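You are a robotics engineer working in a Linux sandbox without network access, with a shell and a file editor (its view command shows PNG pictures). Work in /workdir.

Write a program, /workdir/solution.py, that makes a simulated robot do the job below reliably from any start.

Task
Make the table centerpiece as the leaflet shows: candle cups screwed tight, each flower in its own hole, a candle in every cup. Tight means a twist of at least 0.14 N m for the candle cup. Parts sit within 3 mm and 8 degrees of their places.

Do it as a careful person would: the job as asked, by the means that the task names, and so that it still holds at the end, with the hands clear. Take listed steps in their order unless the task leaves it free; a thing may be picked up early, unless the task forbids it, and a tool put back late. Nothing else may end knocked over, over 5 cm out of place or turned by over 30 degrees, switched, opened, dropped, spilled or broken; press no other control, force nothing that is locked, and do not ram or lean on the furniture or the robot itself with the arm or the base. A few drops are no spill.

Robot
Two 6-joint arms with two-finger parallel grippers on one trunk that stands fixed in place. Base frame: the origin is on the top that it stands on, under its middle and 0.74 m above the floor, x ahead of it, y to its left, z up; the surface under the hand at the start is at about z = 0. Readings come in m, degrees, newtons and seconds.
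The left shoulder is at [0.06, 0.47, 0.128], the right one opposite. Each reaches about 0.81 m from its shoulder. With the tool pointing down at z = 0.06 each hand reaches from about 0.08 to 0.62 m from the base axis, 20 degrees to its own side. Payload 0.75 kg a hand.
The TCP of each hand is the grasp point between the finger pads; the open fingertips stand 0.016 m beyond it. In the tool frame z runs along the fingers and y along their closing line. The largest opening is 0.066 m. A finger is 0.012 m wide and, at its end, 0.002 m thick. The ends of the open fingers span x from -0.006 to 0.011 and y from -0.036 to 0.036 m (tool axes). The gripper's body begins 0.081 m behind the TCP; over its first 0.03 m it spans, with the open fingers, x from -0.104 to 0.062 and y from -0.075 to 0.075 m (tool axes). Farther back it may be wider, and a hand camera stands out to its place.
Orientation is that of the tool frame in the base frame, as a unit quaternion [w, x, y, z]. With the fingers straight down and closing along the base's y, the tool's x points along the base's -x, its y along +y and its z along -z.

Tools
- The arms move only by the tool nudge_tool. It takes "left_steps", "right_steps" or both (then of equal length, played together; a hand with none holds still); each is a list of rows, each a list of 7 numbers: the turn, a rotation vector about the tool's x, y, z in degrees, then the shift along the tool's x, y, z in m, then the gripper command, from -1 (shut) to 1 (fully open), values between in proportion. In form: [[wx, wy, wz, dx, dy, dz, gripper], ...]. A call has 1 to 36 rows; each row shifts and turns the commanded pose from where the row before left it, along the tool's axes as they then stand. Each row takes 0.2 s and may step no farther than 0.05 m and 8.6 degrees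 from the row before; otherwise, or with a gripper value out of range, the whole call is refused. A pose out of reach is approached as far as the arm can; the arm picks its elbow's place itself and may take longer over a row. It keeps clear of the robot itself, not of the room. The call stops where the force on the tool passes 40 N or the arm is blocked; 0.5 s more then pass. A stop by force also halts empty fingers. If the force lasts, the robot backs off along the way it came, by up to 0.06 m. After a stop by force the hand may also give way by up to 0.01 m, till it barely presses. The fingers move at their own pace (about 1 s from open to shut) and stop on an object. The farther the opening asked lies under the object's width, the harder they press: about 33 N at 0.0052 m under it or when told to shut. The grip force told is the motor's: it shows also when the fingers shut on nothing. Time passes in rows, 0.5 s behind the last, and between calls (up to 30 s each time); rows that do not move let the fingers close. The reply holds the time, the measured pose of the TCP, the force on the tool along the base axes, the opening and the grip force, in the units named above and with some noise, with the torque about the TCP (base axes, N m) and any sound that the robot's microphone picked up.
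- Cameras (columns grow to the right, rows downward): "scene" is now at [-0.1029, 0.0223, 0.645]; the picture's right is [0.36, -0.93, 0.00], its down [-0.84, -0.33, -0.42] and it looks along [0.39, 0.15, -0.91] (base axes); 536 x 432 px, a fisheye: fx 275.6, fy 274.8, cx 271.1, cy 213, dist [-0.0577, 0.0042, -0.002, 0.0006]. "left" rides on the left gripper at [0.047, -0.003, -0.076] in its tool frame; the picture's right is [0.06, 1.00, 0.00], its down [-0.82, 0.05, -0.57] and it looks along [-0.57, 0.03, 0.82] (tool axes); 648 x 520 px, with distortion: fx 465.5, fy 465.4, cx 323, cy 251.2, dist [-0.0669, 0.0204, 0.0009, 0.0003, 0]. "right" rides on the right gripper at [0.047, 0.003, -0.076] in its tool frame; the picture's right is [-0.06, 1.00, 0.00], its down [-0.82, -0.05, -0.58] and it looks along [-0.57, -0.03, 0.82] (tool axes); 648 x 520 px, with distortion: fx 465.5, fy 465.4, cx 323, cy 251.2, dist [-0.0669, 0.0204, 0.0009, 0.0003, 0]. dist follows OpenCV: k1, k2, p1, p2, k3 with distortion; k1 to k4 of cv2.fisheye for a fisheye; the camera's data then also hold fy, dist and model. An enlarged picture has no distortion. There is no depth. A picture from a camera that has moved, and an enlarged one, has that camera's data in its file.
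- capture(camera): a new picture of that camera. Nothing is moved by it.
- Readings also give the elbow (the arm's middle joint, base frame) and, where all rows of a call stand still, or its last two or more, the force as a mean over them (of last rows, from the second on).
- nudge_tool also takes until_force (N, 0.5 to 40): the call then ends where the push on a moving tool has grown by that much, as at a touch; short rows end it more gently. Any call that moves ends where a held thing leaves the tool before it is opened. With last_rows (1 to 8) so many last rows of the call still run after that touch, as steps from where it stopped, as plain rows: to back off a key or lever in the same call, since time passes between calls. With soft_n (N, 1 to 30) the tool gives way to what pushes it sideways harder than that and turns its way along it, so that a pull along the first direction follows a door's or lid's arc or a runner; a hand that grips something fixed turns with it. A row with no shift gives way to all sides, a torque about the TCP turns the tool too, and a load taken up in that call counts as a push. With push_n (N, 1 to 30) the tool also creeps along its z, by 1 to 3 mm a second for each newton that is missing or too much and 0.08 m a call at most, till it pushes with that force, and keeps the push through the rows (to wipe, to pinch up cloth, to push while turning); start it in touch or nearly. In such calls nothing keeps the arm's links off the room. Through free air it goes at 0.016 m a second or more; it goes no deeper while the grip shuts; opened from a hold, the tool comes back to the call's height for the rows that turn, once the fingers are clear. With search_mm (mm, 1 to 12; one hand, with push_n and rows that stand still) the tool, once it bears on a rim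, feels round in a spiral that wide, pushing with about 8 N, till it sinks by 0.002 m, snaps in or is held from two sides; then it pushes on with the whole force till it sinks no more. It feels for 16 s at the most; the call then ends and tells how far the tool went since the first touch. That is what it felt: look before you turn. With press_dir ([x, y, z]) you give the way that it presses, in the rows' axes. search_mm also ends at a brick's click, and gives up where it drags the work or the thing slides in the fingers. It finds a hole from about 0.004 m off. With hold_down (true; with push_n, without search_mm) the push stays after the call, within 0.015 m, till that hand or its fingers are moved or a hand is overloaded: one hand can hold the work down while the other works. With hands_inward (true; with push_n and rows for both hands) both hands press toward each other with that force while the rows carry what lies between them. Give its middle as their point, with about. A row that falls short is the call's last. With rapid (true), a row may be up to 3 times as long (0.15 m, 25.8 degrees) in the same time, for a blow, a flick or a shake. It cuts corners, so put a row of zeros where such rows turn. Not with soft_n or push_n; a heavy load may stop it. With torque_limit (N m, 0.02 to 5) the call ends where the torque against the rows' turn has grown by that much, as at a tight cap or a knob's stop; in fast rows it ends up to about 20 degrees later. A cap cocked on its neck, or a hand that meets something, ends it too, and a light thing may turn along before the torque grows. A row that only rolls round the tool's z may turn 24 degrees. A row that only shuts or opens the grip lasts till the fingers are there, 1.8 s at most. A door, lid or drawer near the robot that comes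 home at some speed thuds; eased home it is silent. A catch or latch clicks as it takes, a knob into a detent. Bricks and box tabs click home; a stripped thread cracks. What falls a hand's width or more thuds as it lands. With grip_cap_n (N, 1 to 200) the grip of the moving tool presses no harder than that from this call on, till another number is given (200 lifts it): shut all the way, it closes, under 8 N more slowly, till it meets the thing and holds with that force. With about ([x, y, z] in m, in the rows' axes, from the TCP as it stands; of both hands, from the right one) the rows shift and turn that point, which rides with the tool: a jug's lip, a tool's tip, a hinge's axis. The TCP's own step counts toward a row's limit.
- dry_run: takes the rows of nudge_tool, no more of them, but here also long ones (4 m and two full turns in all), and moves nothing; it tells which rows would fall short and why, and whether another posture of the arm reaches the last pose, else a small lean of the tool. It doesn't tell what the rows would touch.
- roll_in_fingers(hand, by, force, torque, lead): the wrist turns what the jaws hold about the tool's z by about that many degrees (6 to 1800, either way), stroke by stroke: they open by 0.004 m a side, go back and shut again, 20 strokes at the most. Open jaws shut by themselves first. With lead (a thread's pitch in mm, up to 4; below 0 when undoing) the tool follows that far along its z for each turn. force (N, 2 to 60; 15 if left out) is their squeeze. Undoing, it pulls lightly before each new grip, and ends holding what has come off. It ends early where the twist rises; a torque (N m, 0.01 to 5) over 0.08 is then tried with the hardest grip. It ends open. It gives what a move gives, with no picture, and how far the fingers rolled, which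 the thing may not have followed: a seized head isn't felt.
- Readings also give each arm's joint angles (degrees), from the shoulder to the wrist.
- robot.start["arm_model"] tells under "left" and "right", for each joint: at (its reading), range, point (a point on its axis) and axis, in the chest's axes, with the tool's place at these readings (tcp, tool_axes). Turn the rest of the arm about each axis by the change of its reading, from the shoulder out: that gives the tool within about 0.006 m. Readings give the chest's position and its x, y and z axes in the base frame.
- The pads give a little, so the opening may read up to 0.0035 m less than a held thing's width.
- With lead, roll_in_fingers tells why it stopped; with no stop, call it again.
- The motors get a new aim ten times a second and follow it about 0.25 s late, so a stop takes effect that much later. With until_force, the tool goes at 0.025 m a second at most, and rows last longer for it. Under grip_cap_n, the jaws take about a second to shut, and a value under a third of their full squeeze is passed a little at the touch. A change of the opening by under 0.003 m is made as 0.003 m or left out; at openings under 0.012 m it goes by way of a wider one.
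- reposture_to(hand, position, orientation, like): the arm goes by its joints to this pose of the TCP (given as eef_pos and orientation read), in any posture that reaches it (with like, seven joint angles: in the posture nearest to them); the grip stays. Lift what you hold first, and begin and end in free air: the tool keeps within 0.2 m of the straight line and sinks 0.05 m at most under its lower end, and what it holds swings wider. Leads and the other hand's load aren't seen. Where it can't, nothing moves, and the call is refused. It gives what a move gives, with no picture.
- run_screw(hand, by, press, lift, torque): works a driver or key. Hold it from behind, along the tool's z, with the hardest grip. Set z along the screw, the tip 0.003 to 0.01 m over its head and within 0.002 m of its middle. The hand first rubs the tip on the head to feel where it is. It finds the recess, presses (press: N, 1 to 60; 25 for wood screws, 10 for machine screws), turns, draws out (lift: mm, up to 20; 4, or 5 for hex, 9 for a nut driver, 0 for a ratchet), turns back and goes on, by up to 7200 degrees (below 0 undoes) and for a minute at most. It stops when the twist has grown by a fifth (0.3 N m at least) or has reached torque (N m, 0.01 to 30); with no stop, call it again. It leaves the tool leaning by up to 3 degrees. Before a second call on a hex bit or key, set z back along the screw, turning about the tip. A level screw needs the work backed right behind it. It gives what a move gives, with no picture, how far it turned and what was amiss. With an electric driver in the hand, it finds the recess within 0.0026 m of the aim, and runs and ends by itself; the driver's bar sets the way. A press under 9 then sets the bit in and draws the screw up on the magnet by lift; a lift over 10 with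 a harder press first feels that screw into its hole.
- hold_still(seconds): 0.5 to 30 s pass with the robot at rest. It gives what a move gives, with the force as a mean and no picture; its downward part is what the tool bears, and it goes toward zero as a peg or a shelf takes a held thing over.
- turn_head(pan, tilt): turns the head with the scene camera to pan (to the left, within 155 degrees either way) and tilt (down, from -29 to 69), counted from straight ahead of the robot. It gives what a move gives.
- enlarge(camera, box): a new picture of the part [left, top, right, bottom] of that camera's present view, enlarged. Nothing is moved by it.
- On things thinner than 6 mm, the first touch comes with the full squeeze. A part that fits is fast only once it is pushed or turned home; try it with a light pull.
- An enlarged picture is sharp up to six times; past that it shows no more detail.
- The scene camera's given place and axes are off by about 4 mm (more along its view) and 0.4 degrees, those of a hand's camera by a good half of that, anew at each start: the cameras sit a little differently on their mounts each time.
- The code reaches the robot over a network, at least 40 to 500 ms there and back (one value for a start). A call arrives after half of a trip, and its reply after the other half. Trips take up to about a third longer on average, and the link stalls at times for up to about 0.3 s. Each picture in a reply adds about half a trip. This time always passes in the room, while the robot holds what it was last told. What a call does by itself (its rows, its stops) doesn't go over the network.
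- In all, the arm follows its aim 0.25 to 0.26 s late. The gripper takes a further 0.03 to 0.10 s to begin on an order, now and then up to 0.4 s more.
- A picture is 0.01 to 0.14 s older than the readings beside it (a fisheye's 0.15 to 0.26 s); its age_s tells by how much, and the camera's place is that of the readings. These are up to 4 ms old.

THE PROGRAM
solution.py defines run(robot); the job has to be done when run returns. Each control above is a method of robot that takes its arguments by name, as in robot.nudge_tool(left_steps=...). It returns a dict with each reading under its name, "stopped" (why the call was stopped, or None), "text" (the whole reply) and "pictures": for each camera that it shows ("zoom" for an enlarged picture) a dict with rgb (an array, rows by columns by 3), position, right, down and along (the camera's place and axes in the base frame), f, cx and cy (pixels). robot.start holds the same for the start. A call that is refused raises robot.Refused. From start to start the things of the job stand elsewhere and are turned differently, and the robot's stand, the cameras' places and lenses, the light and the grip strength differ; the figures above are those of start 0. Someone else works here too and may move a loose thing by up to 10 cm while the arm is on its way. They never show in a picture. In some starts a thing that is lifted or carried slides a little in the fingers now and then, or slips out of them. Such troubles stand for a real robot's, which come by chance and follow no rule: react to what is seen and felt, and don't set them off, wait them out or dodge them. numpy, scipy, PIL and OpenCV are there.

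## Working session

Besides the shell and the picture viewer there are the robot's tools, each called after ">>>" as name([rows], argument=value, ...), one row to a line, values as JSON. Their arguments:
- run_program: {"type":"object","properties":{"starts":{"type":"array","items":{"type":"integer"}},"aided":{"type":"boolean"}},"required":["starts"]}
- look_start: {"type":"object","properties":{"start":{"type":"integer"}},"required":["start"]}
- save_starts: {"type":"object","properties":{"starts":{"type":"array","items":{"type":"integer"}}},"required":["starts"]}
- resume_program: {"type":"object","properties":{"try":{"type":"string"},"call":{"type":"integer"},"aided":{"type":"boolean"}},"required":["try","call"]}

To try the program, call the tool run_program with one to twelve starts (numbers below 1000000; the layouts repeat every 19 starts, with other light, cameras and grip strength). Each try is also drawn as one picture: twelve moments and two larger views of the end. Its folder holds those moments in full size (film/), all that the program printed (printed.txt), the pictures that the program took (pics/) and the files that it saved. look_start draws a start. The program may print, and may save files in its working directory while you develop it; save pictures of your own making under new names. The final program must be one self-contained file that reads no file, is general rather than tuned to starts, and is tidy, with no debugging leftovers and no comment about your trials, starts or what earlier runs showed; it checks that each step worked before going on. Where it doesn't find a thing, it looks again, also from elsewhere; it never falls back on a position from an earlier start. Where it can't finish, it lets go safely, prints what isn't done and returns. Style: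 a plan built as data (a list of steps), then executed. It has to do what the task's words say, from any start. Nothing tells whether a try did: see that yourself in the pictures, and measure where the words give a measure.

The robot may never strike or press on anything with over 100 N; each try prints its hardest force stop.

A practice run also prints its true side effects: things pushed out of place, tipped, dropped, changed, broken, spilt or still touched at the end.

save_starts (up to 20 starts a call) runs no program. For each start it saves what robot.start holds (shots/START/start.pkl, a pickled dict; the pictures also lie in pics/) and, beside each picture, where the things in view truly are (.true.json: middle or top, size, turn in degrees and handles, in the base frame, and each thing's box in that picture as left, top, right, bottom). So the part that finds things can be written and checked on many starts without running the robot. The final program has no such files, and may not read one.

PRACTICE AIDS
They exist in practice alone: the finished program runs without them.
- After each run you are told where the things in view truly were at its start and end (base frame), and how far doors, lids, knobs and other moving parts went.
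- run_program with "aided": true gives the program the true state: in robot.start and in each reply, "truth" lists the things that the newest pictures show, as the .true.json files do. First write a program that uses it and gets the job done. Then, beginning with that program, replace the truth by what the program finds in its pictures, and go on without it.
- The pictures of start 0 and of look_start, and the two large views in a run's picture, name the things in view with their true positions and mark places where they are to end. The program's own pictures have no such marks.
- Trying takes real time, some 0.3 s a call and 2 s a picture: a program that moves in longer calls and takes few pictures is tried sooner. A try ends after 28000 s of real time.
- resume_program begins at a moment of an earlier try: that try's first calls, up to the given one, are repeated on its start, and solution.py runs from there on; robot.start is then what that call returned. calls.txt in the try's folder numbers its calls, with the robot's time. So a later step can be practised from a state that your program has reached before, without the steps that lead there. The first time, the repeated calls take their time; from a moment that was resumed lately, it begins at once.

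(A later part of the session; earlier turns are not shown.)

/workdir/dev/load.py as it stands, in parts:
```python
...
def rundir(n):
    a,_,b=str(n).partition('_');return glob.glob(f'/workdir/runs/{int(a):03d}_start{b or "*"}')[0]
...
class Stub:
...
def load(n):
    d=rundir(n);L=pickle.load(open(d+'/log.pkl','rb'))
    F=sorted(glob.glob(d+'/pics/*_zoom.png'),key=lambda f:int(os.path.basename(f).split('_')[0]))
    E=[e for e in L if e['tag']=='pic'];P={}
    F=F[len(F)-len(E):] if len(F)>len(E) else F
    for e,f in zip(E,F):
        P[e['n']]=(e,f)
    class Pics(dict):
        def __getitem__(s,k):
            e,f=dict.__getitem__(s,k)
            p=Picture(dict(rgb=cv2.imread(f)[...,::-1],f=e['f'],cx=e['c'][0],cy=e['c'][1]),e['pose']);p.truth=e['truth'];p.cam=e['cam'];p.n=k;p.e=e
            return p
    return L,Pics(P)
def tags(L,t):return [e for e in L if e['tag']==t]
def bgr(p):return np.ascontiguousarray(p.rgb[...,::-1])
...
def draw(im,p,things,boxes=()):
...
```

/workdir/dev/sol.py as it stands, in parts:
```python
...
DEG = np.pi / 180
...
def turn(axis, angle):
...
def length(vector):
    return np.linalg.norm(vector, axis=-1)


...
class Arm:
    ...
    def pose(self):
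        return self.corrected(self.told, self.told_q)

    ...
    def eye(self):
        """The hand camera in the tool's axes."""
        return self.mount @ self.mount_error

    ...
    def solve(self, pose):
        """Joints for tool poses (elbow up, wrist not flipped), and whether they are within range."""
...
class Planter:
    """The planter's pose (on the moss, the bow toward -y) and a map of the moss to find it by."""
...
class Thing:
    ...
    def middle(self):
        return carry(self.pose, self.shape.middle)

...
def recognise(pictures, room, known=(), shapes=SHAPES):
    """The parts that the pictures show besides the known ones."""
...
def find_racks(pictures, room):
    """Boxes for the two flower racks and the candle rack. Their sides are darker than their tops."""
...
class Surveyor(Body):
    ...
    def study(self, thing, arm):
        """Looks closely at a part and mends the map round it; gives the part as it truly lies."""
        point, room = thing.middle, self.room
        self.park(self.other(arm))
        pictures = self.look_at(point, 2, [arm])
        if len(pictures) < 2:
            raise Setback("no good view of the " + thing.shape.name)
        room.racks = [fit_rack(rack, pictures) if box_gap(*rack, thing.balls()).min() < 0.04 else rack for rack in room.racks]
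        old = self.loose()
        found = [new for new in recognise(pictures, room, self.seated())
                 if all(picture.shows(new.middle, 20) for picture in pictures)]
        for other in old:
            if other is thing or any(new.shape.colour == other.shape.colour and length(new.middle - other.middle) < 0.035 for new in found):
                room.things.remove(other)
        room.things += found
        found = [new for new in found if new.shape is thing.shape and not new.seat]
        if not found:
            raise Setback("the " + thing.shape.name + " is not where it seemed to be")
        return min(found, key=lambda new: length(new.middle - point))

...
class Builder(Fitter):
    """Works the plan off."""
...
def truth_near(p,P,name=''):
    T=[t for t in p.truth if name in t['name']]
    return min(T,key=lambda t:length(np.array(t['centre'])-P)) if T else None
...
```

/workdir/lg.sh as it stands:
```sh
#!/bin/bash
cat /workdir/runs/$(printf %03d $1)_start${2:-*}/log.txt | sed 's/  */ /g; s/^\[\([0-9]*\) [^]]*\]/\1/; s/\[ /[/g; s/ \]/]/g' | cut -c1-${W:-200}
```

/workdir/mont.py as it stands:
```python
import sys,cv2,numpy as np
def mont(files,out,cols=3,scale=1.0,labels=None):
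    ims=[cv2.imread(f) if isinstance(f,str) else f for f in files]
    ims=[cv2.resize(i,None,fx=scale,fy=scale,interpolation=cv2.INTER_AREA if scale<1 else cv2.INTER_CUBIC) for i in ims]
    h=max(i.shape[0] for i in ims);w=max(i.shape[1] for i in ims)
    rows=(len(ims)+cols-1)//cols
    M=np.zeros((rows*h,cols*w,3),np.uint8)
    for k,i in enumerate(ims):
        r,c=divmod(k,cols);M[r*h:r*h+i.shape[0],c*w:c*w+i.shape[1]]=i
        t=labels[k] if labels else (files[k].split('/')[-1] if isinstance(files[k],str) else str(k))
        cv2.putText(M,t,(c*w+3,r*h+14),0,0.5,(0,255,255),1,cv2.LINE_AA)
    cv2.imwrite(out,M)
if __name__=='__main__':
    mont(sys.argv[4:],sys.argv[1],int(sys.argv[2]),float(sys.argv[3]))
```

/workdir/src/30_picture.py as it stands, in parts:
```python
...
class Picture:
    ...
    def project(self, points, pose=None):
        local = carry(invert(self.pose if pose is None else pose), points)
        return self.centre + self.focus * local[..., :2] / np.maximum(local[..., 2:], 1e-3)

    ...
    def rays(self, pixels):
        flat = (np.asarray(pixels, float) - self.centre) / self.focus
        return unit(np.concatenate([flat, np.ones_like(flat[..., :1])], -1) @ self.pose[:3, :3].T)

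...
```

```bash
cd /workdir && grep -l "LOST\|left the tool" runs/*/log.txt | tr '\n' ' '; echo; grep -h "SOUND" runs/0[23]*/log.txt | sed 's/^\[[^]]*\]//' | sort | uniq -c | sort -rn | head; echo; for f in runs/037*/log.txt; do echo -n "$(basename $(dirname $f)): "; grep " measure \|pattern" $f | awk '/pattern/{p++} / 1 q .* False/{f++} END{print p, f}'; done; cat runs/037_start22/printed.txt | cut -c1-600 | tail -8
```

```text
runs/013_start2/log.txt runs/024_start2/log.txt runs/024_start7/log.txt runs/024_start8/log.txt runs/033_start4/log.txt 

037_start19: 21 
037_start20: 22 11
037_start21: 20 2
037_start22: 28 1
037_start23: 22 2
037_start25: 24 
037_start27: 21 1
037_start28: 22 
037_start29:  
037_start30: 20 
037_start31: 29 3
037_start34: 20 1
[]
```

```bash
cd /workdir && grep -h "LOST\|left the tool" runs/033_start4/log.txt | cut -c1-200; grep -c . runs/037_start22/calls.txt; cd dev; python3 - <<'E'
from load import *
from collections import Counter
import re
c=Counter()
for s in (19,20,21,22,23,25,27,28,30,31,34):
    L=pickle.load(open(rundir('37_%d'%s)+'/log.pkl','rb'))
    for e in tags(L,'call'):
        for l in e['r']['text'].split('\n'):
            if not any(l.startswith(x) for x in('time','left_','right_','chest','head')):c[re.sub(r'[-\d.]+','#',l)[:130]]+=1
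for k,v in c.most_common(25):print(v,k)
E
```

```text
[1057 1989s 2110r] STOPPED row 9 (left hand): the held thing left the tool
[1057 1989s 2110r] SETBACK stopped in row 9 (left hand): the held thing left the tool; the commanded pose is now the measured one
[1058 1991s 2111r] LOST candle
1254
4657 # times; it has an f, cx and cy of its own
3863 left joints allow a turn about the tool's z of: [#, #]
3054 right joints allow a turn about the tool's z of: [#, #]
26 stopped in row # (left hand): the torque grew by the amount asked; the commanded pose is now the measured one
23 stopped in row # (right hand): the torque grew by the amount asked; the commanded pose is now the measured one
11 taken
```

>>> run_program(starts=[29,101,20,35,36,37,152,144,119,145,39,26], aided=true)

```text
start 29: the program ran to its end; ended at 1212 s after 688 calls; force stops 0; side effects: none; picture: runs/041_start29/film.png
truly, at the start (base frame, m): moss planter middle [0.301, 0.058, 0.028], turned 4.0 degrees; rose pick middle [0.451, 0.565, 0.013], turned 104.0 degrees; marigold pick middle [0.189, -0.12, 0.019], turned -144.0 degrees; hydrangea pick middle [0.133, 0.271, 0.02], turned -131.0 degrees; marigold pick middle [0.231, 0.217, 0.019], turned 95.0 degrees; rose pick middle [0.213, -0.416, 0.013], turned 48.0 degrees; rose pick middle [0.302, 0.563, 0.013], turned -55.0 degrees; hydrangea pick middle [0.314, -0.11, 0.02], turned 95.0 degrees; marigold pick middle [0.556, 0.253, 0.019], turned -71.0 degrees; hydrangea pick middle [0.512, -0.406, 0.02], turned -97.0 degrees; rose pick middle [0.074, -0.126, 0.013], turned 166.0 degrees; taper candle middle [0.425, 0.428, 0.071], turned -89.0 degrees; taper candle middle [0.425, 0.368, 0.071], turned -89.0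 degrees; taper candle middle [0.426, 0.308, 0.071], turned -89.0 degrees; candle cup middle [0.42, -0.152, 0.02], turned -36.0 degrees; candle cup middle [0.494, -0.312, 0.02], turned -107.0 degrees
truly, at the end (base frame, m): moss planter middle [0.3, 0.056, 0.028], turned 5.0 degrees; rose pick middle [0.451, 0.565, 0.013], turned 104.0 degrees; marigold pick middle [0.189, -0.12, 0.019], turned -144.0 degrees; hydrangea pick middle [0.133, 0.271, 0.02], turned -131.0 degrees; marigold pick middle [0.231, 0.217, 0.019], turned 95.0 degrees; rose pick middle [0.213, -0.416, 0.013], turned 48.0 degrees; rose pick middle [0.302, 0.563, 0.013], turned -55.0 degrees; hydrangea pick middle [0.314, -0.11, 0.02], turned 95.0 degrees; marigold pick middle [0.556, 0.253, 0.019], turned -71.0 degrees; hydrangea pick middle [0.512, -0.406, 0.02], turned -97.0 degrees; rose pick middle [0.074, -0.126, 0.013], turned 166.0 degrees; taper candle middle [0.425, 0.428, 0.071], turned -89.0 degrees; taper candle middle [0.425, 0.368, 0.071], turned -89.0 degrees; taper candle middle [0.426, 0.308, 0.071], turned -89.0 degrees; candle cup middle [0.199, 0.047, 0.066], turned 78.0 degrees; candle cup middle [0.415, -0.138, 0.02], turned -76.0 degrees
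 say
    if _ST["set"]>MAXSET:raise SystemExit
                         ^^^^^^^^^^^^^^^^
SystemExit

start 101: the program ran to its end; ended at 2183 s after 1306 calls; force stops 0; side effects: none; picture: runs/041_start101/film.png
truly, at the start (base frame, m): moss planter middle [0.367, 0.068, 0.028], turned -91.0 degrees; rose pick middle [0.496, 0.317, 0.013], turned 27.0 degrees; marigold pick middle [0.388, -0.362, 0.019], turned -43.0 degrees; hydrangea pick middle [0.223, 0.124, 0.02], turned 68.0 degrees; marigold pick middle [0.593, 0.439, 0.019], turned -29.0 degrees; rose pick middle [0.197, -0.206, 0.013], turned -134.0 degrees; rose pick middle [0.194, 0.381, 0.013], turned 8.0 degrees; hydrangea pick middle [0.267, -0.24, 0.044], turned 150.0 degrees; marigold pick middle [0.122, 0.147, 0.019], turned -37.0 degrees; hydrangea pick middle [0.134, -0.335, 0.02], turned 32.0 degrees; rose pick middle [0.182, -0.037, 0.013], turned -31.0 degrees; taper candle middle [0.427, 0.468, 0.071], turned -90.0 degrees; taper candle middle [0.427, 0.408, 0.071], turned -90.0 degrees; taper candle middle [0.427, 0.348, 0.071], turned -90.0 degrees; candle cup middle [0.419, -0.17, 0.02], turned 3.0 degrees; candle cup middle [0.562, -0.23, 0.02], turned -53.0 degrees
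truly, at the end (base frame, m): moss planter middle [0.366, 0.068, 0.028], turned -92.0 degrees; rose pick middle [0.42, 0.202, 0.056], turned 121.0 degrees; marigold pick middle [0.418, 0.134, 0.055], turned 112.0 degrees; hydrangea pick middle [0.416, 0.066, 0.059], turned -137.0 degrees; marigold pick middle [0.316, 0.069, 0.055], turned -28.0 degrees; rose pick middle [0.313, -0.067, 0.056], turned 132.0 degrees; rose pick middle [0.32, 0.205, 0.056], turned 48.0 degrees; hydrangea pick middle [0.315, 0.001, 0.059], turned 164.0 degrees; marigold pick middle [0.414, -0.001, 0.055], turned -33.0 degrees; hydrangea pick middle [0.318, 0.137, 0.059], turned 43.0 degrees; rose pick middle [0.413, -0.07, 0.056], turned 118.0 degrees; taper candle middle [0.369, 0.17, 0.126], turned -136.0 degrees; taper candle middle [0.367, 0.068, 0.126], turned -138.0 degrees; taper candle middle [0.363, -0.034, 0.126], turned 133.0 degrees; candle cup middle [0.369, 0.17, 0.066], turned -12.0 degrees; candle cup middle [0.366, 0.068, 0.066], turned 6.0 degrees
[]

start 20: the program ran to its end; ended at 2084 s after 1225 calls; force stops 0; side effects: none; picture: runs/041_start20/film.png
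truly, at the start (base frame, m): moss planter middle [0.249, 0.046, 0.028], turned -172.0 degrees; rose pick middle [0.495, 0.322, 0.013], turned -44.0 degrees; marigold pick middle [0.229, -0.44, 0.019], turned 123.0 degrees; hydrangea pick middle [0.499, 0.192, 0.02], turned 173.0 degrees; marigold pick middle [0.406, 0.441, 0.019], turned 88.0 degrees; rose pick middle [0.257, -0.137, 0.013], turned -45.0 degrees; rose pick middle [0.595, 0.345, 0.013], turned -171.0 degrees; hydrangea pick middle [0.445, -0.109, 0.02], turned 93.0 degrees; marigold pick middle [0.491, 0.422, 0.019], turned -77.0 degrees; hydrangea pick middle [0.473, -0.227, 0.02], turned 139.0 degrees; rose pick middle [0.143, -0.128, 0.013], turned -72.0 degrees; taper candle middle [0.416, 0.362, 0.071], turned -92.0 degrees; taper candle middle [0.414, 0.302, 0.071], turned -92.0 degrees; taper candle middle [0.412, 0.242, 0.071], turned -92.0 degrees; candle cup middle [0.422, -0.314, 0.02], turned 96.0 degrees; candle cup middle [0.234, -0.114, 0.02], turned -30.0 degrees
truly, at the end (base frame, m): moss planter middle [0.248, 0.047, 0.028], turned -172.0 degrees; rose pick middle [0.376, 0.116, 0.056], turned -172.0 degrees; marigold pick middle [0.241, 0.096, 0.055], turned -158.0 degrees; hydrangea pick middle [0.255, -0.003, 0.059], turned -22.0 degrees; marigold pick middle [0.188, -0.012, 0.055], turned 8.0 degrees; rose pick middle [0.39, 0.016, 0.056], turned 61.0 degrees; rose pick middle [0.106, 0.077, 0.056], turned 22.0 degrees; hydrangea pick middle [0.308, 0.106, 0.059], turned -132.0 degrees; marigold pick middle [0.323, 0.007, 0.055], turned -124.0 degrees; hydrangea pick middle [0.174, 0.087, 0.059], turned -168.0 degrees; rose pick middle [0.12, -0.021, 0.056], turned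 168.0 degrees; taper candle middle [0.35, 0.061, 0.126], turned -129.0 degrees; taper candle middle [0.147, 0.033, 0.126], turned -143.0 degrees; taper candle middle [0.248, 0.047, 0.126], turned -125.0 degrees; candle cup middle [0.248, 0.047, 0.066], turned -138.0 degrees; candle cup middle [0.147, 0.033, 0.066], turned 116.0 degrees
[]

start 35: the program ran to its end; ended at 2092 s after 1285 calls; force stops 0; side effects: none; picture: runs/041_start35/film.png
truly, at the start (base frame, m): moss planter middle [0.354, -0.041, 0.028], turned -90.0 degrees; rose pick middle [0.2, 0.112, 0.013], turned -139.0 degrees; marigold pick middle [0.171, -0.373, 0.019], turned -5.0 degrees; hydrangea pick middle [0.387, 0.182, 0.033], turned -66.0 degrees; marigold pick middle [0.529, 0.203, 0.019], turned -130.0 degrees; rose pick middle [0.197, 0.003, 0.013], turned -7.0 degrees; rose pick middle [0.134, 0.32, 0.013], turned -5.0 degrees; hydrangea pick middle [0.216, -0.155, 0.02], turned -149.0 degrees; marigold pick middle [0.336, 0.432, 0.019], turned -83.0 degrees; hydrangea pick middle [0.401, -0.493, 0.02], turned -53.0 degrees; rose pick middle [0.065, -0.141, 0.013], turned -87.0 degrees; taper candle middle [0.425, 0.313, 0.071], turned -87.0 degrees; taper candle middle [0.428, 0.254, 0.071], turned -87.0 degrees; taper candle middle [0.432, 0.194, 0.071], turned -87.0 degrees; candle cup middle [0.409, -0.312, 0.02], turned 87.0 degrees; candle cup middle [0.408, -0.39, 0.02], turned 149.0 degrees
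truly, at the end (base frame, m): moss planter middle [0.355, -0.041, 0.028], turned -90.0 degrees; rose pick middle [0.305, -0.178, 0.056], turned 175.0 degrees; marigold pick middle [0.405, 0.027, 0.055], turned -120.0 degrees; hydrangea pick middle [0.305, -0.11, 0.059], turned -25.0 degrees; marigold pick middle [0.304, -0.041, 0.055], turned 115.0 degrees; rose pick middle [0.304, 0.095, 0.056], turned 168.0 degrees; rose pick middle [0.404, 0.095, 0.056], turned 49.0 degrees; hydrangea pick middle [0.304, 0.026, 0.059], turned -138.0 degrees; marigold pick middle [0.405, -0.109, 0.055], turned -167.0 degrees; hydrangea pick middle [0.404, -0.042, 0.059], turned -117.0 degrees; rose pick middle [0.405, -0.178, 0.056], turned 135.0 degrees; taper candle middle [0.354, 0.061, 0.126], turned -119.0 degrees; taper candle middle [0.355, -0.143, 0.126], turned 135.0 degrees; taper candle middle [0.354, -0.042, 0.126], turned 121.0 degrees; candle cup middle [0.355, -0.041, 0.066], turned -98.0 degrees; candle cup middle [0.355, -0.143, 0.066], turned -27.0 degrees
[]

start 36: the program ran to its end; ended at 2444 s after 1312 calls; force stops 0; side effects: none; picture: runs/041_start36/film.png
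truly, at the start (base frame, m): moss planter middle [0.368, -0.022, 0.028], turned -89.0 degrees; rose pick middle [0.519, 0.047, 0.013], turned 5.0 degrees; marigold pick middle [0.513, -0.316, 0.019], turned 173.0 degrees; hydrangea pick middle [0.237, 0.197, 0.044], turned -153.0 degrees; marigold pick middle [0.553, 0.231, 0.019], turned -123.0 degrees; rose pick middle [0.169, -0.05, 0.013], turned 118.0 degrees; rose pick middle [0.16, 0.302, 0.013], turned 34.0 degrees; hydrangea pick middle [0.43, -0.274, 0.02], turned 107.0 degrees; marigold pick middle [0.223, 0.066, 0.019], turned 23.0 degrees; hydrangea pick middle [0.093, -0.316, 0.02], turned -171.0 degrees; rose pick middle [0.518, -0.12, 0.013], turned 146.0 degrees; taper candle middle [0.421, 0.344, 0.071], turned -88.0 degrees; taper candle middle [0.422, 0.285, 0.071], turned -88.0 degrees; taper candle middle [0.424, 0.225, 0.071], turned -88.0 degrees; candle cup middle [0.201, -0.181, 0.02], turned -167.0 degrees; candle cup middle [0.618, -0.381, 0.02], turned 176.0 degrees
truly, at the end (base frame, m): moss planter middle [0.368, -0.021, 0.028], turned -89.0 degrees; rose pick middle [0.314, 0.114, 0.056], turned 151.0 degrees; marigold pick middle [0.42, -0.088, 0.055], turned -85.0 degrees; hydrangea pick middle [0.319, -0.09, 0.059], turned 148.0 degrees; marigold pick middle [0.416, 0.048, 0.055], turned 98.0 degrees; rose pick middle [0.422, -0.156, 0.056], turned 75.0 degrees; rose pick middle [0.414, 0.116, 0.056], turned 150.0 degrees; hydrangea pick middle [0.418, -0.02, 0.059], turned -115.0 degrees; marigold pick middle [0.318, -0.023, 0.055], turned -46.0 degrees; hydrangea pick middle [0.316, 0.045, 0.059], turned 180.0 degrees; rose pick middle [0.322, -0.159, 0.056], turned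 79.0 degrees; taper candle middle [0.368, -0.022, 0.126], turned 14.0 degrees; taper candle middle [0.366, 0.08, 0.126], turned -121.0 degrees; taper candle middle [0.37, -0.124, 0.126], turned -148.0 degrees; candle cup middle [0.365, 0.081, 0.066], turned -100.0 degrees; candle cup middle [0.371, -0.123, 0.066], turned 102.0 degrees
[]

start 37: the program ran to its end; ended at 2542 s after 1282 calls; force stops 0; side effects: none; picture: runs/041_start37/film.png
truly, at the start (base frame, m): moss planter middle [0.287, 0.044, 0.028], turned -16.0 degrees; rose pick middle [0.448, 0.304, 0.013], turned 167.0 degrees; marigold pick middle [0.335, -0.163, 0.019], turned 44.0 degrees; hydrangea pick middle [0.15, 0.209, 0.02], turned -108.0 degrees; marigold pick middle [0.216, 0.486, 0.019], turned 18.0 degrees; rose pick middle [0.032, -0.219, 0.013], turned 34.0 degrees; rose pick middle [0.4, 0.521, 0.013], turned 47.0 degrees; hydrangea pick middle [0.378, -0.319, 0.02], turned -137.0 degrees; marigold pick middle [0.175, 0.253, 0.018], turned -5.0 degrees; hydrangea pick middle [0.382, -0.418, 0.02], turned -137.0 degrees; rose pick middle [0.286, -0.471, 0.034], turned -26.0 degrees; taper candle middle [0.369, 0.371, 0.071], turned -92.0 degrees; taper candle middle [0.367, 0.311, 0.071], turned -92.0 degrees; taper candle middle [0.365, 0.251, 0.071], turned -92.0 degrees; candle cup middle [0.519, -0.397, 0.02], turned 133.0 degrees; candle cup middle [0.419, -0.168, 0.02], turned -52.0 degrees
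truly, at the end (base frame, m): moss planter middle [0.287, 0.045, 0.028], turned -16.0 degrees; rose pick middle [0.143, 0.033, 0.056], turned 28.0 degrees; marigold pick middle [0.274, -0.004, 0.055], turned 180.0 degrees; hydrangea pick middle [0.339, -0.022, 0.059], turned 106.0 degrees; marigold pick middle [0.367, 0.074, 0.055], turned 16.0 degrees; rose pick middle [0.17, 0.129, 0.056], turned -162.0 degrees; rose pick middle [0.432, 0.056, 0.056], turned 45.0 degrees; hydrangea pick middle [0.208, 0.015, 0.059], turned -161.0 degrees; marigold pick middle [0.236, 0.111, 0.055], turned -19.0 degrees; hydrangea pick middle [0.301, 0.092, 0.059], turned -152.0 degrees; rose pick middle [0.405, -0.04, 0.056], turned -156.0 degrees; taper candle middle [0.287, 0.045, 0.126], turned -136.0 degrees; taper candle middle [0.386, 0.017, 0.126], turned 135.0 degrees; taper candle middle [0.19, 0.072, 0.126], turned -136.0 degrees; candle cup middle [0.287, 0.045, 0.066], turned -122.0 degrees; candle cup middle [0.189, 0.072, 0.066], turned 15.0 degrees
[]

start 152: the program ran to its end; ended at 2279 s after 1338 calls; force stops 1, the hardest at 46 N; side effects: none; picture: runs/041_start152/film.png
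truly, at the start (base frame, m): moss planter middle [0.36, 0.07, 0.028], turned -90.0 degrees; rose pick middle [0.259, 0.552, 0.013], turned 18.0 degrees; marigold pick middle [0.18, 0.093, 0.019], turned -137.0 degrees; hydrangea pick middle [0.507, 0.253, 0.02], turned -84.0 degrees; marigold pick middle [0.177, 0.293, 0.019], turned 0.0 degrees; rose pick middle [0.277, -0.432, 0.013], turned 161.0 degrees; rose pick middle [0.225, 0.194, 0.013], turned 53.0 degrees; hydrangea pick middle [0.395, -0.262, 0.02], turned 179.0 degrees; marigold pick middle [0.515, 0.433, 0.019], turned 124.0 degrees; hydrangea pick middle [0.428, -0.399, 0.02], turned 13.0 degrees; rose pick middle [0.182, -0.385, 0.013], turned 8.0 degrees; taper candle middle [0.421, 0.412, 0.071], turned -98.0 degrees; taper candle middle [0.413, 0.353, 0.071], turned -98.0 degrees; taper candle middle [0.405, 0.293, 0.071], turned -98.0 degrees; candle cup middle [0.495, -0.282, 0.02], turned 92.0 degrees; candle cup middle [0.123, -0.085, 0.02], turned 176.0 degrees
truly, at the end (base frame, m): moss planter middle [0.362, 0.069, 0.028], turned -91.0 degrees; rose pick middle [0.414, 0.204, 0.056], turned -136.0 degrees; marigold pick middle [0.411, 0.0, 0.055], turned -26.0 degrees; hydrangea pick middle [0.311, 0.001, 0.059], turned -41.0 degrees; marigold pick middle [0.312, 0.069, 0.055], turned -71.0 degrees; rose pick middle [0.41, -0.068, 0.056], turned 152.0 degrees; rose pick middle [0.314, 0.205, 0.056], turned -55.0 degrees; hydrangea pick middle [0.412, 0.068, 0.059], turned -91.0 degrees; marigold pick middle [0.413, 0.136, 0.055], turned 45.0 degrees; hydrangea pick middle [0.313, 0.137, 0.059], turned -134.0 degrees; rose pick middle [0.31, -0.067, 0.056], turned -122.0 degrees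; taper candle middle [0.36, -0.034, 0.126], turned -2.0 degrees; taper candle middle [0.362, 0.069, 0.126], turned -124.0 degrees; taper candle middle [0.364, 0.171, 0.126], turned -122.0 degrees; candle cup middle [0.361, -0.033, 0.066], turned -98.0 degrees; candle cup middle [0.363, 0.171, 0.066], turned 17.0 degrees
[]

start 144: the program ran to its end; ended at 2366 s after 1422 calls; force stops 0; side effects: none; picture: runs/041_start144/film.png
truly, at the start (base frame, m): moss planter middle [0.247, 0.117, 0.028], turned -176.0 degrees; rose pick middle [0.116, 0.345, 0.013], turned 102.0 degrees; marigold pick middle [0.293, -0.073, 0.019], turned 42.0 degrees; hydrangea pick middle [0.498, 0.13, 0.02], turned -60.0 degrees; marigold pick middle [0.285, 0.476, 0.029], turned 63.0 degrees; rose pick middle [0.456, -0.431, 0.013], turned -77.0 degrees; rose pick middle [0.444, 0.552, 0.013], turned -125.0 degrees; hydrangea pick middle [0.129, -0.108, 0.02], turned -52.0 degrees; marigold pick middle [0.52, 0.411, 0.019], turned 88.0 degrees; hydrangea pick middle [0.314, -0.475, 0.02], turned -158.0 degrees; rose pick middle [0.492, -0.031, 0.013], turned -98.0 degrees; taper candle middle [0.426, 0.445, 0.071], turned -82.0 degrees; taper candle middle [0.434, 0.385, 0.071], turned -82.0 degrees; taper candle middle [0.442, 0.326, 0.071], turned -82.0 degrees; candle cup middle [0.495, -0.148, 0.02], turned -133.0 degrees; candle cup middle [0.101, -0.267, 0.02], turned 16.0 degrees
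truly, at the end (base frame, m): moss planter middle [0.248, 0.117, 0.028], turned -176.0 degrees; rose pick middle [0.387, 0.077, 0.056], turned -23.0 degrees; marigold pick middle [0.184, 0.062, 0.055], turned 109.0 degrees; hydrangea pick middle [0.251, 0.067, 0.059], turned -57.0 degrees; marigold pick middle [0.319, 0.072, 0.055], turned 78.0 degrees; rose pick middle [0.109, 0.157, 0.056], turned -178.0 degrees; rose pick middle [0.116, 0.057, 0.056], turned 154.0 degrees; hydrangea pick middle [0.176, 0.162, 0.059], turned -160.0 degrees; marigold pick middle [0.244, 0.167, 0.055], turned 157.0 degrees; hydrangea pick middle [0.312, 0.172, 0.059], turned -146.0 degrees; rose pick middle [0.38, 0.177, 0.056], turned 33.0 degrees; taper candle middle [0.349, 0.124, 0.126], turned -131.0 degrees; taper candle middle [0.146, 0.11, 0.126], turned -146.0 degrees; taper candle middle [0.248, 0.117, 0.126], turned -118.0 degrees; candle cup middle [0.248, 0.117, 0.066], turned -49.0 degrees; candle cup middle [0.146, 0.11, 0.066], turned -15.0 degrees
[]

start 119: the program ran to its end; ended at 993 s after 534 calls; force stops 0; side effects: none; picture: runs/041_start119/film.png
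truly, at the start (base frame, m): moss planter middle [0.353, 0.031, 0.028], turned -89.0 degrees; rose pick middle [0.524, 0.277, 0.013], turned -147.0 degrees; marigold pick middle [0.208, -0.12, 0.019], turned 159.0 degrees; hydrangea pick middle [0.497, 0.148, 0.02], turned 86.0 degrees; marigold pick middle [0.352, 0.281, 0.018], turned 15.0 degrees; rose pick middle [0.223, -0.223, 0.013], turned -13.0 degrees; rose pick middle [0.15, 0.069, 0.013], turned -7.0 degrees; hydrangea pick middle [0.559, -0.208, 0.02], turned -111.0 degrees; marigold pick middle [0.347, 0.5, 0.019], turned -47.0 degrees; hydrangea pick middle [0.549, -0.315, 0.02], turned 24.0 degrees; rose pick middle [0.454, -0.218, 0.013], turned -166.0 degrees; taper candle middle [0.41, 0.408, 0.071], turned -90.0 degrees; taper candle middle [0.41, 0.348, 0.071], turned -90.0 degrees; taper candle middle [0.411, 0.288, 0.071], turned -90.0 degrees; candle cup middle [0.123, -0.329, 0.02], turned -6.0 degrees; candle cup middle [0.139, -0.201, 0.02], turned -3.0 degrees
truly, at the end (base frame, m): moss planter middle [0.351, 0.031, 0.028], turned -89.0 degrees; rose pick middle [0.524, 0.277, 0.013], turned -147.0 degrees; marigold pick middle [0.208, -0.12, 0.019], turned 159.0 degrees; hydrangea pick middle [0.497, 0.148, 0.02], turned 86.0 degrees; marigold pick middle [0.352, 0.281, 0.018], turned 15.0 degrees; rose pick middle [0.223, -0.223, 0.013], turned -13.0 degrees; rose pick middle [0.299, 0.165, 0.056], turned -11.0 degrees; hydrangea pick middle [0.559, -0.208, 0.02], turned -111.0 degrees; marigold pick middle [0.347, 0.5, 0.019], turned -47.0 degrees; hydrangea pick middle [0.549, -0.315, 0.02], turned 24.0 degrees; rose pick middle [0.399, 0.168, 0.056], turned -148.0 degrees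; taper candle middle [0.41, 0.408, 0.071], turned -90.0 degrees; taper candle middle [0.41, 0.348, 0.071], turned -90.0 degrees; taper candle middle [0.411, 0.288, 0.071], turned -90.0 degrees; candle cup middle [0.353, -0.071, 0.066], turned 126.0 degrees; candle cup middle [0.349, 0.133, 0.066], turned 101.0 degrees
~~~~~~~~~~~~~~~~~~~~~~~~~~~~~~~~~~~~~~~~~~~~~~~~^~~~~~~~~~~~~~~
ZeroDivisionError: division by zero

start 145: the program ran to its end; ended at 2783 s after 1530 calls; force stops 0; side effects: none; picture: runs/041_start145/film.png
truly, at the start (base frame, m): moss planter middle [0.346, -0.011, 0.028], turned -93.0 degrees; rose pick middle [0.519, 0.073, 0.013], turned -83.0 degrees; marigold pick middle [0.409, -0.285, 0.019], turned -172.0 degrees; hydrangea pick middle [0.303, 0.467, 0.02], turned -21.0 degrees; marigold pick middle [0.51, -0.016, 0.019], turned -48.0 degrees; rose pick middle [0.497, -0.208, 0.013], turned 47.0 degrees; rose pick middle [0.537, 0.365, 0.013], turned -170.0 degrees; hydrangea pick middle [0.439, -0.37, 0.02], turned 89.0 degrees; marigold pick middle [0.538, 0.226, 0.019], turned -175.0 degrees; hydrangea pick middle [0.255, -0.483, 0.02], turned -49.0 degrees; rose pick middle [0.103, -0.098, 0.013], turned -89.0 degrees; taper candle middle [0.446, 0.331, 0.071], turned -105.0 degrees; taper candle middle [0.43, 0.273, 0.071], turned -105.0 degrees; taper candle middle [0.414, 0.215, 0.071], turned -105.0 degrees; candle cup middle [0.415, -0.529, 0.02], turned -19.0 degrees; candle cup middle [0.151, -0.342, 0.02], turned 73.0 degrees
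truly, at the end (base frame, m): moss planter middle [0.346, -0.01, 0.028], turned -93.0 degrees; rose pick middle [0.289, -0.144, 0.056], turned 101.0 degrees; marigold pick middle [0.296, -0.008, 0.055], turned 97.0 degrees; hydrangea pick middle [0.396, -0.013, 0.059], turned -67.0 degrees; marigold pick middle [0.399, 0.055, 0.055], turned 27.0 degrees; rose pick middle [0.303, 0.128, 0.056], turned -142.0 degrees; rose pick middle [0.39, -0.149, 0.056], turned -50.0 degrees; hydrangea pick middle [0.299, 0.06, 0.059], turned -141.0 degrees; marigold pick middle [0.393, -0.081, 0.055], turned -91.0 degrees; hydrangea pick middle [0.293, -0.076, 0.059], turned -147.0 degrees; rose pick middle [0.402, 0.123, 0.056], turned -142.0 degrees; taper candle middle [0.341, -0.113, 0.126], turned -79.0 degrees; taper candle middle [0.351, 0.092, 0.126], turned -124.0 degrees; taper candle middle [0.346, -0.011, 0.126], turned 147.0 degrees; candle cup middle [0.351, 0.091, 0.066], turned 180.0 degrees; candle cup middle [0.346, -0.01, 0.066], turned -150.0 degrees
[]

start 39: the program ran to its end; ended at 1920 s after 1183 calls; force stops 0; side effects: none; picture: runs/041_start39/film.png
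truly, at the start (base frame, m): moss planter middle [0.249, 0.046, 0.028], turned -172.0 degrees; rose pick middle [0.495, 0.322, 0.013], turned -44.0 degrees; marigold pick middle [0.229, -0.44, 0.019], turned 123.0 degrees; hydrangea pick middle [0.499, 0.192, 0.02], turned 173.0 degrees; marigold pick middle [0.406, 0.441, 0.019], turned 88.0 degrees; rose pick middle [0.257, -0.137, 0.013], turned -45.0 degrees; rose pick middle [0.595, 0.345, 0.013], turned -171.0 degrees; hydrangea pick middle [0.445, -0.109, 0.02], turned 93.0 degrees; marigold pick middle [0.491, 0.422, 0.019], turned -77.0 degrees; hydrangea pick middle [0.473, -0.227, 0.02], turned 139.0 degrees; rose pick middle [0.143, -0.128, 0.013], turned -72.0 degrees; taper candle middle [0.416, 0.362, 0.071], turned -92.0 degrees; taper candle middle [0.414, 0.302, 0.071], turned -92.0 degrees; taper candle middle [0.412, 0.242, 0.071], turned -92.0 degrees; candle cup middle [0.422, -0.314, 0.02], turned 96.0 degrees; candle cup middle [0.234, -0.114, 0.02], turned -30.0 degrees
truly, at the end (base frame, m): moss planter middle [0.249, 0.046, 0.028], turned -171.0 degrees; rose pick middle [0.376, 0.115, 0.056], turned -82.0 degrees; marigold pick middle [0.242, 0.095, 0.055], turned -175.0 degrees; hydrangea pick middle [0.256, -0.004, 0.059], turned -22.0 degrees; marigold pick middle [0.189, -0.014, 0.055], turned -5.0 degrees; rose pick middle [0.391, 0.016, 0.056], turned 54.0 degrees; rose pick middle [0.107, 0.075, 0.056], turned 23.0 degrees; hydrangea pick middle [0.309, 0.105, 0.059], turned -139.0 degrees; marigold pick middle [0.324, 0.006, 0.055], turned -174.0 degrees; hydrangea pick middle [0.175, 0.085, 0.059], turned -159.0 degrees; rose pick middle [0.122, -0.024, 0.056], turned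 167.0 degrees; taper candle middle [0.35, 0.06, 0.126], turned -128.0 degrees; taper candle middle [0.148, 0.031, 0.126], turned -141.0 degrees; taper candle middle [0.249, 0.046, 0.126], turned -126.0 degrees; candle cup middle [0.249, 0.046, 0.066], turned -143.0 degrees; candle cup middle [0.148, 0.031, 0.066], turned 119.0 degrees
[]

start 26: the program ran to its end; ended at 2218 s after 1425 calls; force stops 0; side effects: none; picture: runs/041_start26/film.png
truly, at the start (base frame, m): moss planter middle [0.348, -0.028, 0.028], turned -2.0 degrees; rose pick middle [0.296, 0.518, 0.013], turned -168.0 degrees; marigold pick middle [0.461, -0.231, 0.019], turned -85.0 degrees; hydrangea pick middle [0.408, 0.109, 0.02], turned -100.0 degrees; marigold pick middle [0.266, 0.17, 0.019], turned 40.0 degrees; rose pick middle [0.077, -0.079, 0.013], turned 107.0 degrees; rose pick middle [0.144, 0.19, 0.013], turned 82.0 degrees; hydrangea pick middle [0.195, -0.189, 0.019], turned 61.0 degrees; marigold pick middle [0.521, 0.281, 0.019], turned 20.0 degrees; hydrangea pick middle [0.139, -0.303, 0.02], turned 142.0 degrees; rose pick middle [0.334, -0.487, 0.034], turned 131.0 degrees; taper candle middle [0.447, 0.408, 0.071], turned -93.0 degrees; taper candle middle [0.445, 0.348, 0.071], turned -93.0 degrees; taper candle middle [0.442, 0.288, 0.071], turned -93.0 degrees; candle cup middle [0.42, -0.365, 0.02], turned -164.0 degrees; candle cup middle [0.582, -0.379, 0.02], turned 172.0 degrees
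truly, at the end (base frame, m): moss planter middle [0.348, -0.028, 0.028], turned -2.0 degrees; rose pick middle [0.21, -0.073, 0.056], turned 114.0 degrees; marigold pick middle [0.282, 0.024, 0.055], turned -150.0 degrees; hydrangea pick middle [0.414, -0.08, 0.059], turned -62.0 degrees; marigold pick middle [0.346, -0.078, 0.055], turned -20.0 degrees; rose pick middle [0.486, 0.017, 0.056], turned 122.0 degrees; rose pick middle [0.482, -0.083, 0.056], turned 34.0 degrees; hydrangea pick middle [0.278, -0.076, 0.059], turned 164.0 degrees; marigold pick middle [0.417, 0.02, 0.055], turned -48.0 degrees; hydrangea pick middle [0.35, 0.022, 0.059], turned -171.0 degrees; rose pick middle [0.214, 0.026, 0.056], turned 53.0 degrees; taper candle middle [0.347, -0.028, 0.126], turned -2.0 degrees; taper candle middle [0.246, -0.025, 0.126], turned -155.0 degrees; taper candle middle [0.45, -0.032, 0.126], turned -2.0 degrees; candle cup middle [0.246, -0.025, 0.066], turned 61.0 degrees; candle cup middle [0.348, -0.028, 0.066], turned -11.0 degrees
[]
```

```bash
cd /workdir; for s in 29 101 20 35 36 37 152 144 119 145 39 26; do echo "-- $s: $(W=110 ./lg.sh 41 $s | grep "SETBACK\|STOPPED\|SOUND\|LOST\|push" | grep -v "torque grew" | sed 's/SETBACK //; s/is not where it seemed to be/NOTTHERE/; s/push .*/push/' | tr '\n' ';' | cut -c1-900)"; done; tail -22 runs/041_start119/log.txt | cut -c1-150
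```

```text
-- 29: 66 the candle cup NOTTHERE;79 the candle cup NOTTHERE;92 the candle cup NOTTHERE;105 the candle cup NOTTHERE;118 the candle cup NOTTHERE;131 the candle cup NOTTHERE;144 the candle cup NOTTHERE;157 the candle cup NOTTHERE;170 the candle cup NOTTHERE;183 the candle cup NOTTHERE;256 the candle cup NOTTHERE;311 STOPPED row 8 (right hand): the held thing left the tool;311 stopped in row 8 (right hand): the held thing left the tool; the commanded pose is now the measure;312 LOST candle cup;383 the candle cup NOTTHERE;396 the candle cup NOTTHERE;409 the candle cup NOTTHERE;675 the candle cup NOTTHERE; say("SETBACK", setback if isinstance(setback, Setback) else traceback.format_exc());
-- 101: 143 the candle cup did not go in;1074 the marigold did not go in;
-- 20: 297 the candle cup has been moved;
-- 35: 897 the marigold has been moved;
-- 36: 870 the hydrangea did not go in;
-- 37: 67 the candle cup has been moved;1017 push;
-- 152: 424 STOPPED row 1 (right hand): the force on the tool passed its limit at 46 N (the readings are from after th;425 the fingers missed the rose;596 the rose NOTTHERE;670 push;677 the arm fell short of its aim;693 the rose NOTTHERE;
-- 144: 324 STOPPED row 6 (left hand): the held thing left the tool;324 stopped in row 6 (left hand): the held thing left the tool; the commanded pose is now the measured;325 LOST candle cup;661 the rose NOTTHERE;674 the rose NOTTHERE;687 push;1065 STOPPED row 9 (left hand): the held thing left the tool;1065 stopped in row 9 (left hand): the held thing left the tool; the commanded pose is now the measure;1066 LOST marigold;1143 the marigold is not seen well in the fingers;
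-- 119: 
-- 145: 82 STOPPED row 12 (left hand): the held thing left the tool;82 stopped in row 12 (left hand): the held thing left the tool; the commanded pose is now the measured;83 LOST candle cup;107 the fingers missed the candle cup;277 the candle cup did not go in;373 the candle cup has been moved;390 the candle cup has been moved;441 the candle cup has been moved;464 the fingers missed the candle cup;481 the candle cup has been moved;504 the fingers missed the candle cup;555 the candle cup has been moved;572 the candle cup has been moved;
-- 39: 
-- 26: 78 STOPPED row 9 (right hand): the held thing left the tool;78 stopped in row 9 (right hand): the held thing left the tool; the commanded pose is now the measured;79 LOST candle cup;311 the candle cup NOTTHERE;376 STOPPED row 1 (left hand): the held thing left the tool;613 the rose NOTTHERE;809 the rose did not go in;
    if action(*arguments):
       ~~~~~~^^^^^^^^^^^^
  File "solution.py", line 2067, in fit
    if self.advance(seat):
       ~~~~~~~~~~~~^^^^^^
  File "solution.py", line 1874, in advance
    return self.fetch(seat)
           ~~~~~~~~~~^^^^^^
  File "solution.py", line 1857, in fetch
    thing = self.study(thing, ways[thing][1])
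  File "solution.py", line 1413, in study
    found = [new for new in recognise(pictures, room, self.seated())
                            ~~~~~~~~~^^^^^^^^^^^^^^^^^^^^^^^^^^^^^^^
  File "solution.py", line 812, in recognise
    guesses = [guess(shape, picture, pixel, pictures, room) for shape in shapes if shape.colour == colour]
               ~~~~~^^^^^^^^^^^^^^^^^^^^^^^^^^^^^^^^^^^^^^^
  File "solution.py", line 785, in guess
    scores = sum(likeness(shape, poses, other, floors) for other in pictures) / len(pictures)
             ~~~~~~~~~~~~~~~~~~~~~~~~~~~~~~~~~~~~~~~~~~~~~~~~~~~~~~~~~~~~~~~~~^~~~~~~~~~~~~~~
ZeroDivisionError: division by zero

[533 992s 1080r] end
```

```bash
cd /workdir/dev && cat > t62.py <<'E'
from load import *
def tilesets(P):
    ks=sorted(P);cam={k:dict.__getitem__(P,k)[0]['cam'] for k in ks}
    return [k for k in ks if all(cam.get(k+i)=='scene' for i in range(6)) and cam.get(k+6)!='scene']
def room_at(d,L,tiles):
    b=Builder(Stub(int(d.split('_')[1])));r=b.room;r.unknown=[]
    r.planter=Planter.__new__(Planter);r.planter.pose=tags(L,'calib')[0]['planter'].copy()
    y=[t for p in tiles for t in p.truth if 'planter' in t['name']][0]['yaw']*DEG
    if r.planter.pose[:2,0]@[np.cos(y),np.sin(y)]<0:r.planter.pose=r.planter.pose@turn(2,np.pi)
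    r.racks=find_racks(tiles,r);return b,r
if __name__=='__main__':
    d,n=sys.argv[1],int(sys.argv[2]);L,P=load(d);k=max(k for k in tilesets(P) if k<=n);tiles=[P[k+i] for i in range(6)]
    b,r=room_at(d,L,tiles);T=recognise(tiles,r);print([(x.shape.name[:8],x.middle.round(2).tolist(),round(float(x.quality),2)) for x in T if x.shape.colour in sys.argv[3:]])
    W=int(os.environ.get('W',420))
    mont([cv2.resize(draw(bgr(p).copy(),p,T,r.racks),(W,W),interpolation=cv2.INTER_AREA) for p in tiles[3:]+tiles[:3]],'/workdir/v/a.png',3)
E
python3 t62.py 41_29 66 amber wax
```

```text
[('marigold', [0.16, 0.06, 0.06], 0.32), ('candle c', [0.18, 0.05, 0.07], 0.45), ('candle c', [0.12, -0.33, 0.02], 0.85), ('candle c', [0.42, -0.15, 0.02], 0.86), ('marigold', [0.51, 0.24, 0.05], 0.66), ('candle c', [0.21, 0.09, 0.07], 0.34), ('marigold', [0.18, -0.1, 0.03], 0.67), ('marigold', [0.24, 0.43, 0.06], 0.46), ('marigold', [0.14, 0.09, 0.06], 0.33), ('candle c', [0.32, 0.3, 0.05], 0.34), ('candle c', [0.25, 0.3, 0.05], 0.38), ('candle c', [0.25, -0.17, 0.05], 0.33), ('candle c', [0.3, 0.06, 0.06], 0.37), ('marigold', [0.32, -0.16, 0.06], 0.41), ('marigold', [0.37, 0.08, 0.06], 0.33), ('candle c', [0.5, -0.31, 0.02], 0.53), ('marigold', [0.24, -0.0, 0.06], 0.37), ('marigold', [0.25, 0.22, 0.02], 0.55), ('marigold', [0.36, 0.12, 0.06], 0.3)]
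```

View /workdir/v/a.png

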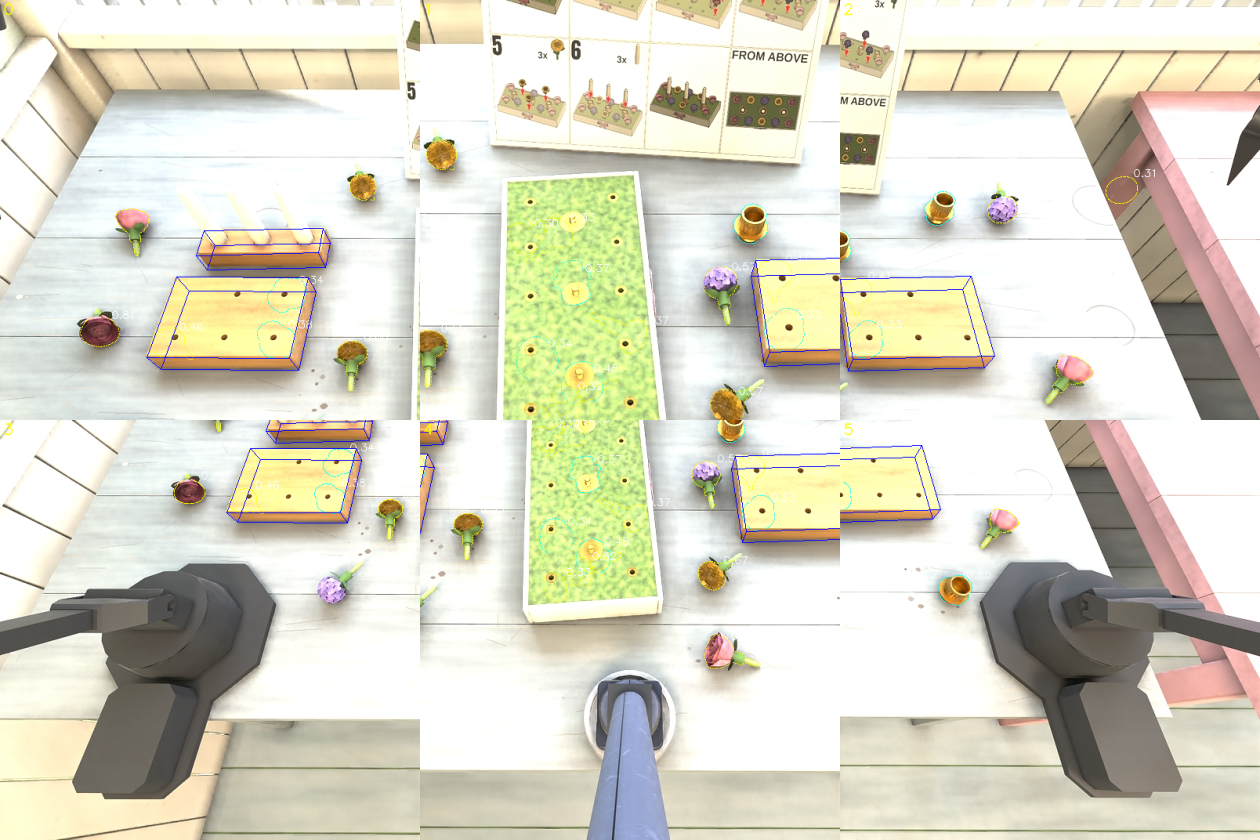

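```bash
cd /workdir/dev && cat > t63.py <<'E'
from t62 import *
ims=[];W=int(os.environ.get('W',300))
for a in sys.argv[1:]:
    d,ns=a.split(':');L,P=load(d)
    for n in map(int,ns.split(',')):
        k=max(k for k in tilesets(P) if k<=n);tiles=[P[k+i] for i in range(6)];b,r=room_at(d,L,tiles)
        hand=[P[j] for j in sorted(P) if k+5<j<=n][-2:]
        A=[np.eye(3)-np.outer(*[p.rays(p.size/2)]*2) for p in hand];c=np.linalg.solve(sum(A),sum(m@p.origin for m,p in zip(A,hand)))
        T=recognise(tiles,r);t=min(T,key=lambda t:length(t.middle-c));F=recognise(hand,r)
        tr=truth_near(hand[0],t.middle)
        print(a.split(':')[0],n,t.shape.name,t.middle.round(3),round(t.quality,2),'| hand:',[(x.shape.name,int(length(x.middle-t.middle)*1e3),round(float(x.quality),2)) for x in F if length(x.middle-t.middle)<.06],'| truth',tr and (tr['name'],int(length(np.array(tr['centre'])-t.middle)*1e3)))
        p=max(tiles,key=lambda p:-length(p.project(t.middle)-p.size/2));u=p.project(t.middle).astype(int)
        im=cv2.copyMakeBorder(draw(bgr(p).copy(),p,[t]),90,90,90,90,0)[max(u[1],0):u[1]+180,max(u[0],0):u[0]+180]
        ims+=[cv2.resize(im,(W,int(W*.8)))]+[cv2.resize(draw(bgr(h).copy(),h,F),(W,int(W*.8)),interpolation=cv2.INTER_AREA) for h in hand]
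mont(ims,'/workdir/v/a.png',6)
E
python3 t63.py 41_152:596,693 41_144:661,674 41_26:311,613 37_28:72,539 37_30:683 37_34:1062
```

```text
41_152 596 rose [ 0.555 -0.608  0.02 ] 0.32 | hand: [] | truth ('hydrangea pick', 245)
41_152 693 rose [ 0.555 -0.608  0.02 ] 0.34 | hand: [] | truth ('hydrangea pick', 244)
41_144 661 rose [ 0.551 -0.593  0.018] 0.39 | hand: [] | truth ('hydrangea pick', 264)
41_144 674 rose [ 0.551 -0.593  0.018] 0.38 | hand: [] | truth ('hydrangea pick', 264)
41_26 311 marigold [ 0.367 -0.176  0.048] 0.64 | hand: [('marigold', 44, 0.33)] | truth ('marigold pick', 112)
41_26 613 rose [ 0.328 -0.479  0.02 ] 0.8 | hand: [] | truth ('rose pick', 17)
37_28 72 candle cup [0.148 0.127 0.066] 0.65 | hand: [] | truth ('moss planter', 106)
37_28 539 rose [ 0.483 -0.617  0.039] 0.31 | hand: [] | truth ('hydrangea pick', 232)
37_30 683 rose [ 0.554 -0.595  0.017] 0.33 | hand: [] | truth ('hydrangea pick', 268)
37_34 1062 marigold [ 0.406 -0.124  0.064] 0.3 | hand: [('candle cup', 49, 0.97), ('rose', 45, 0.55)] | truth ('rose pick', 45)
```

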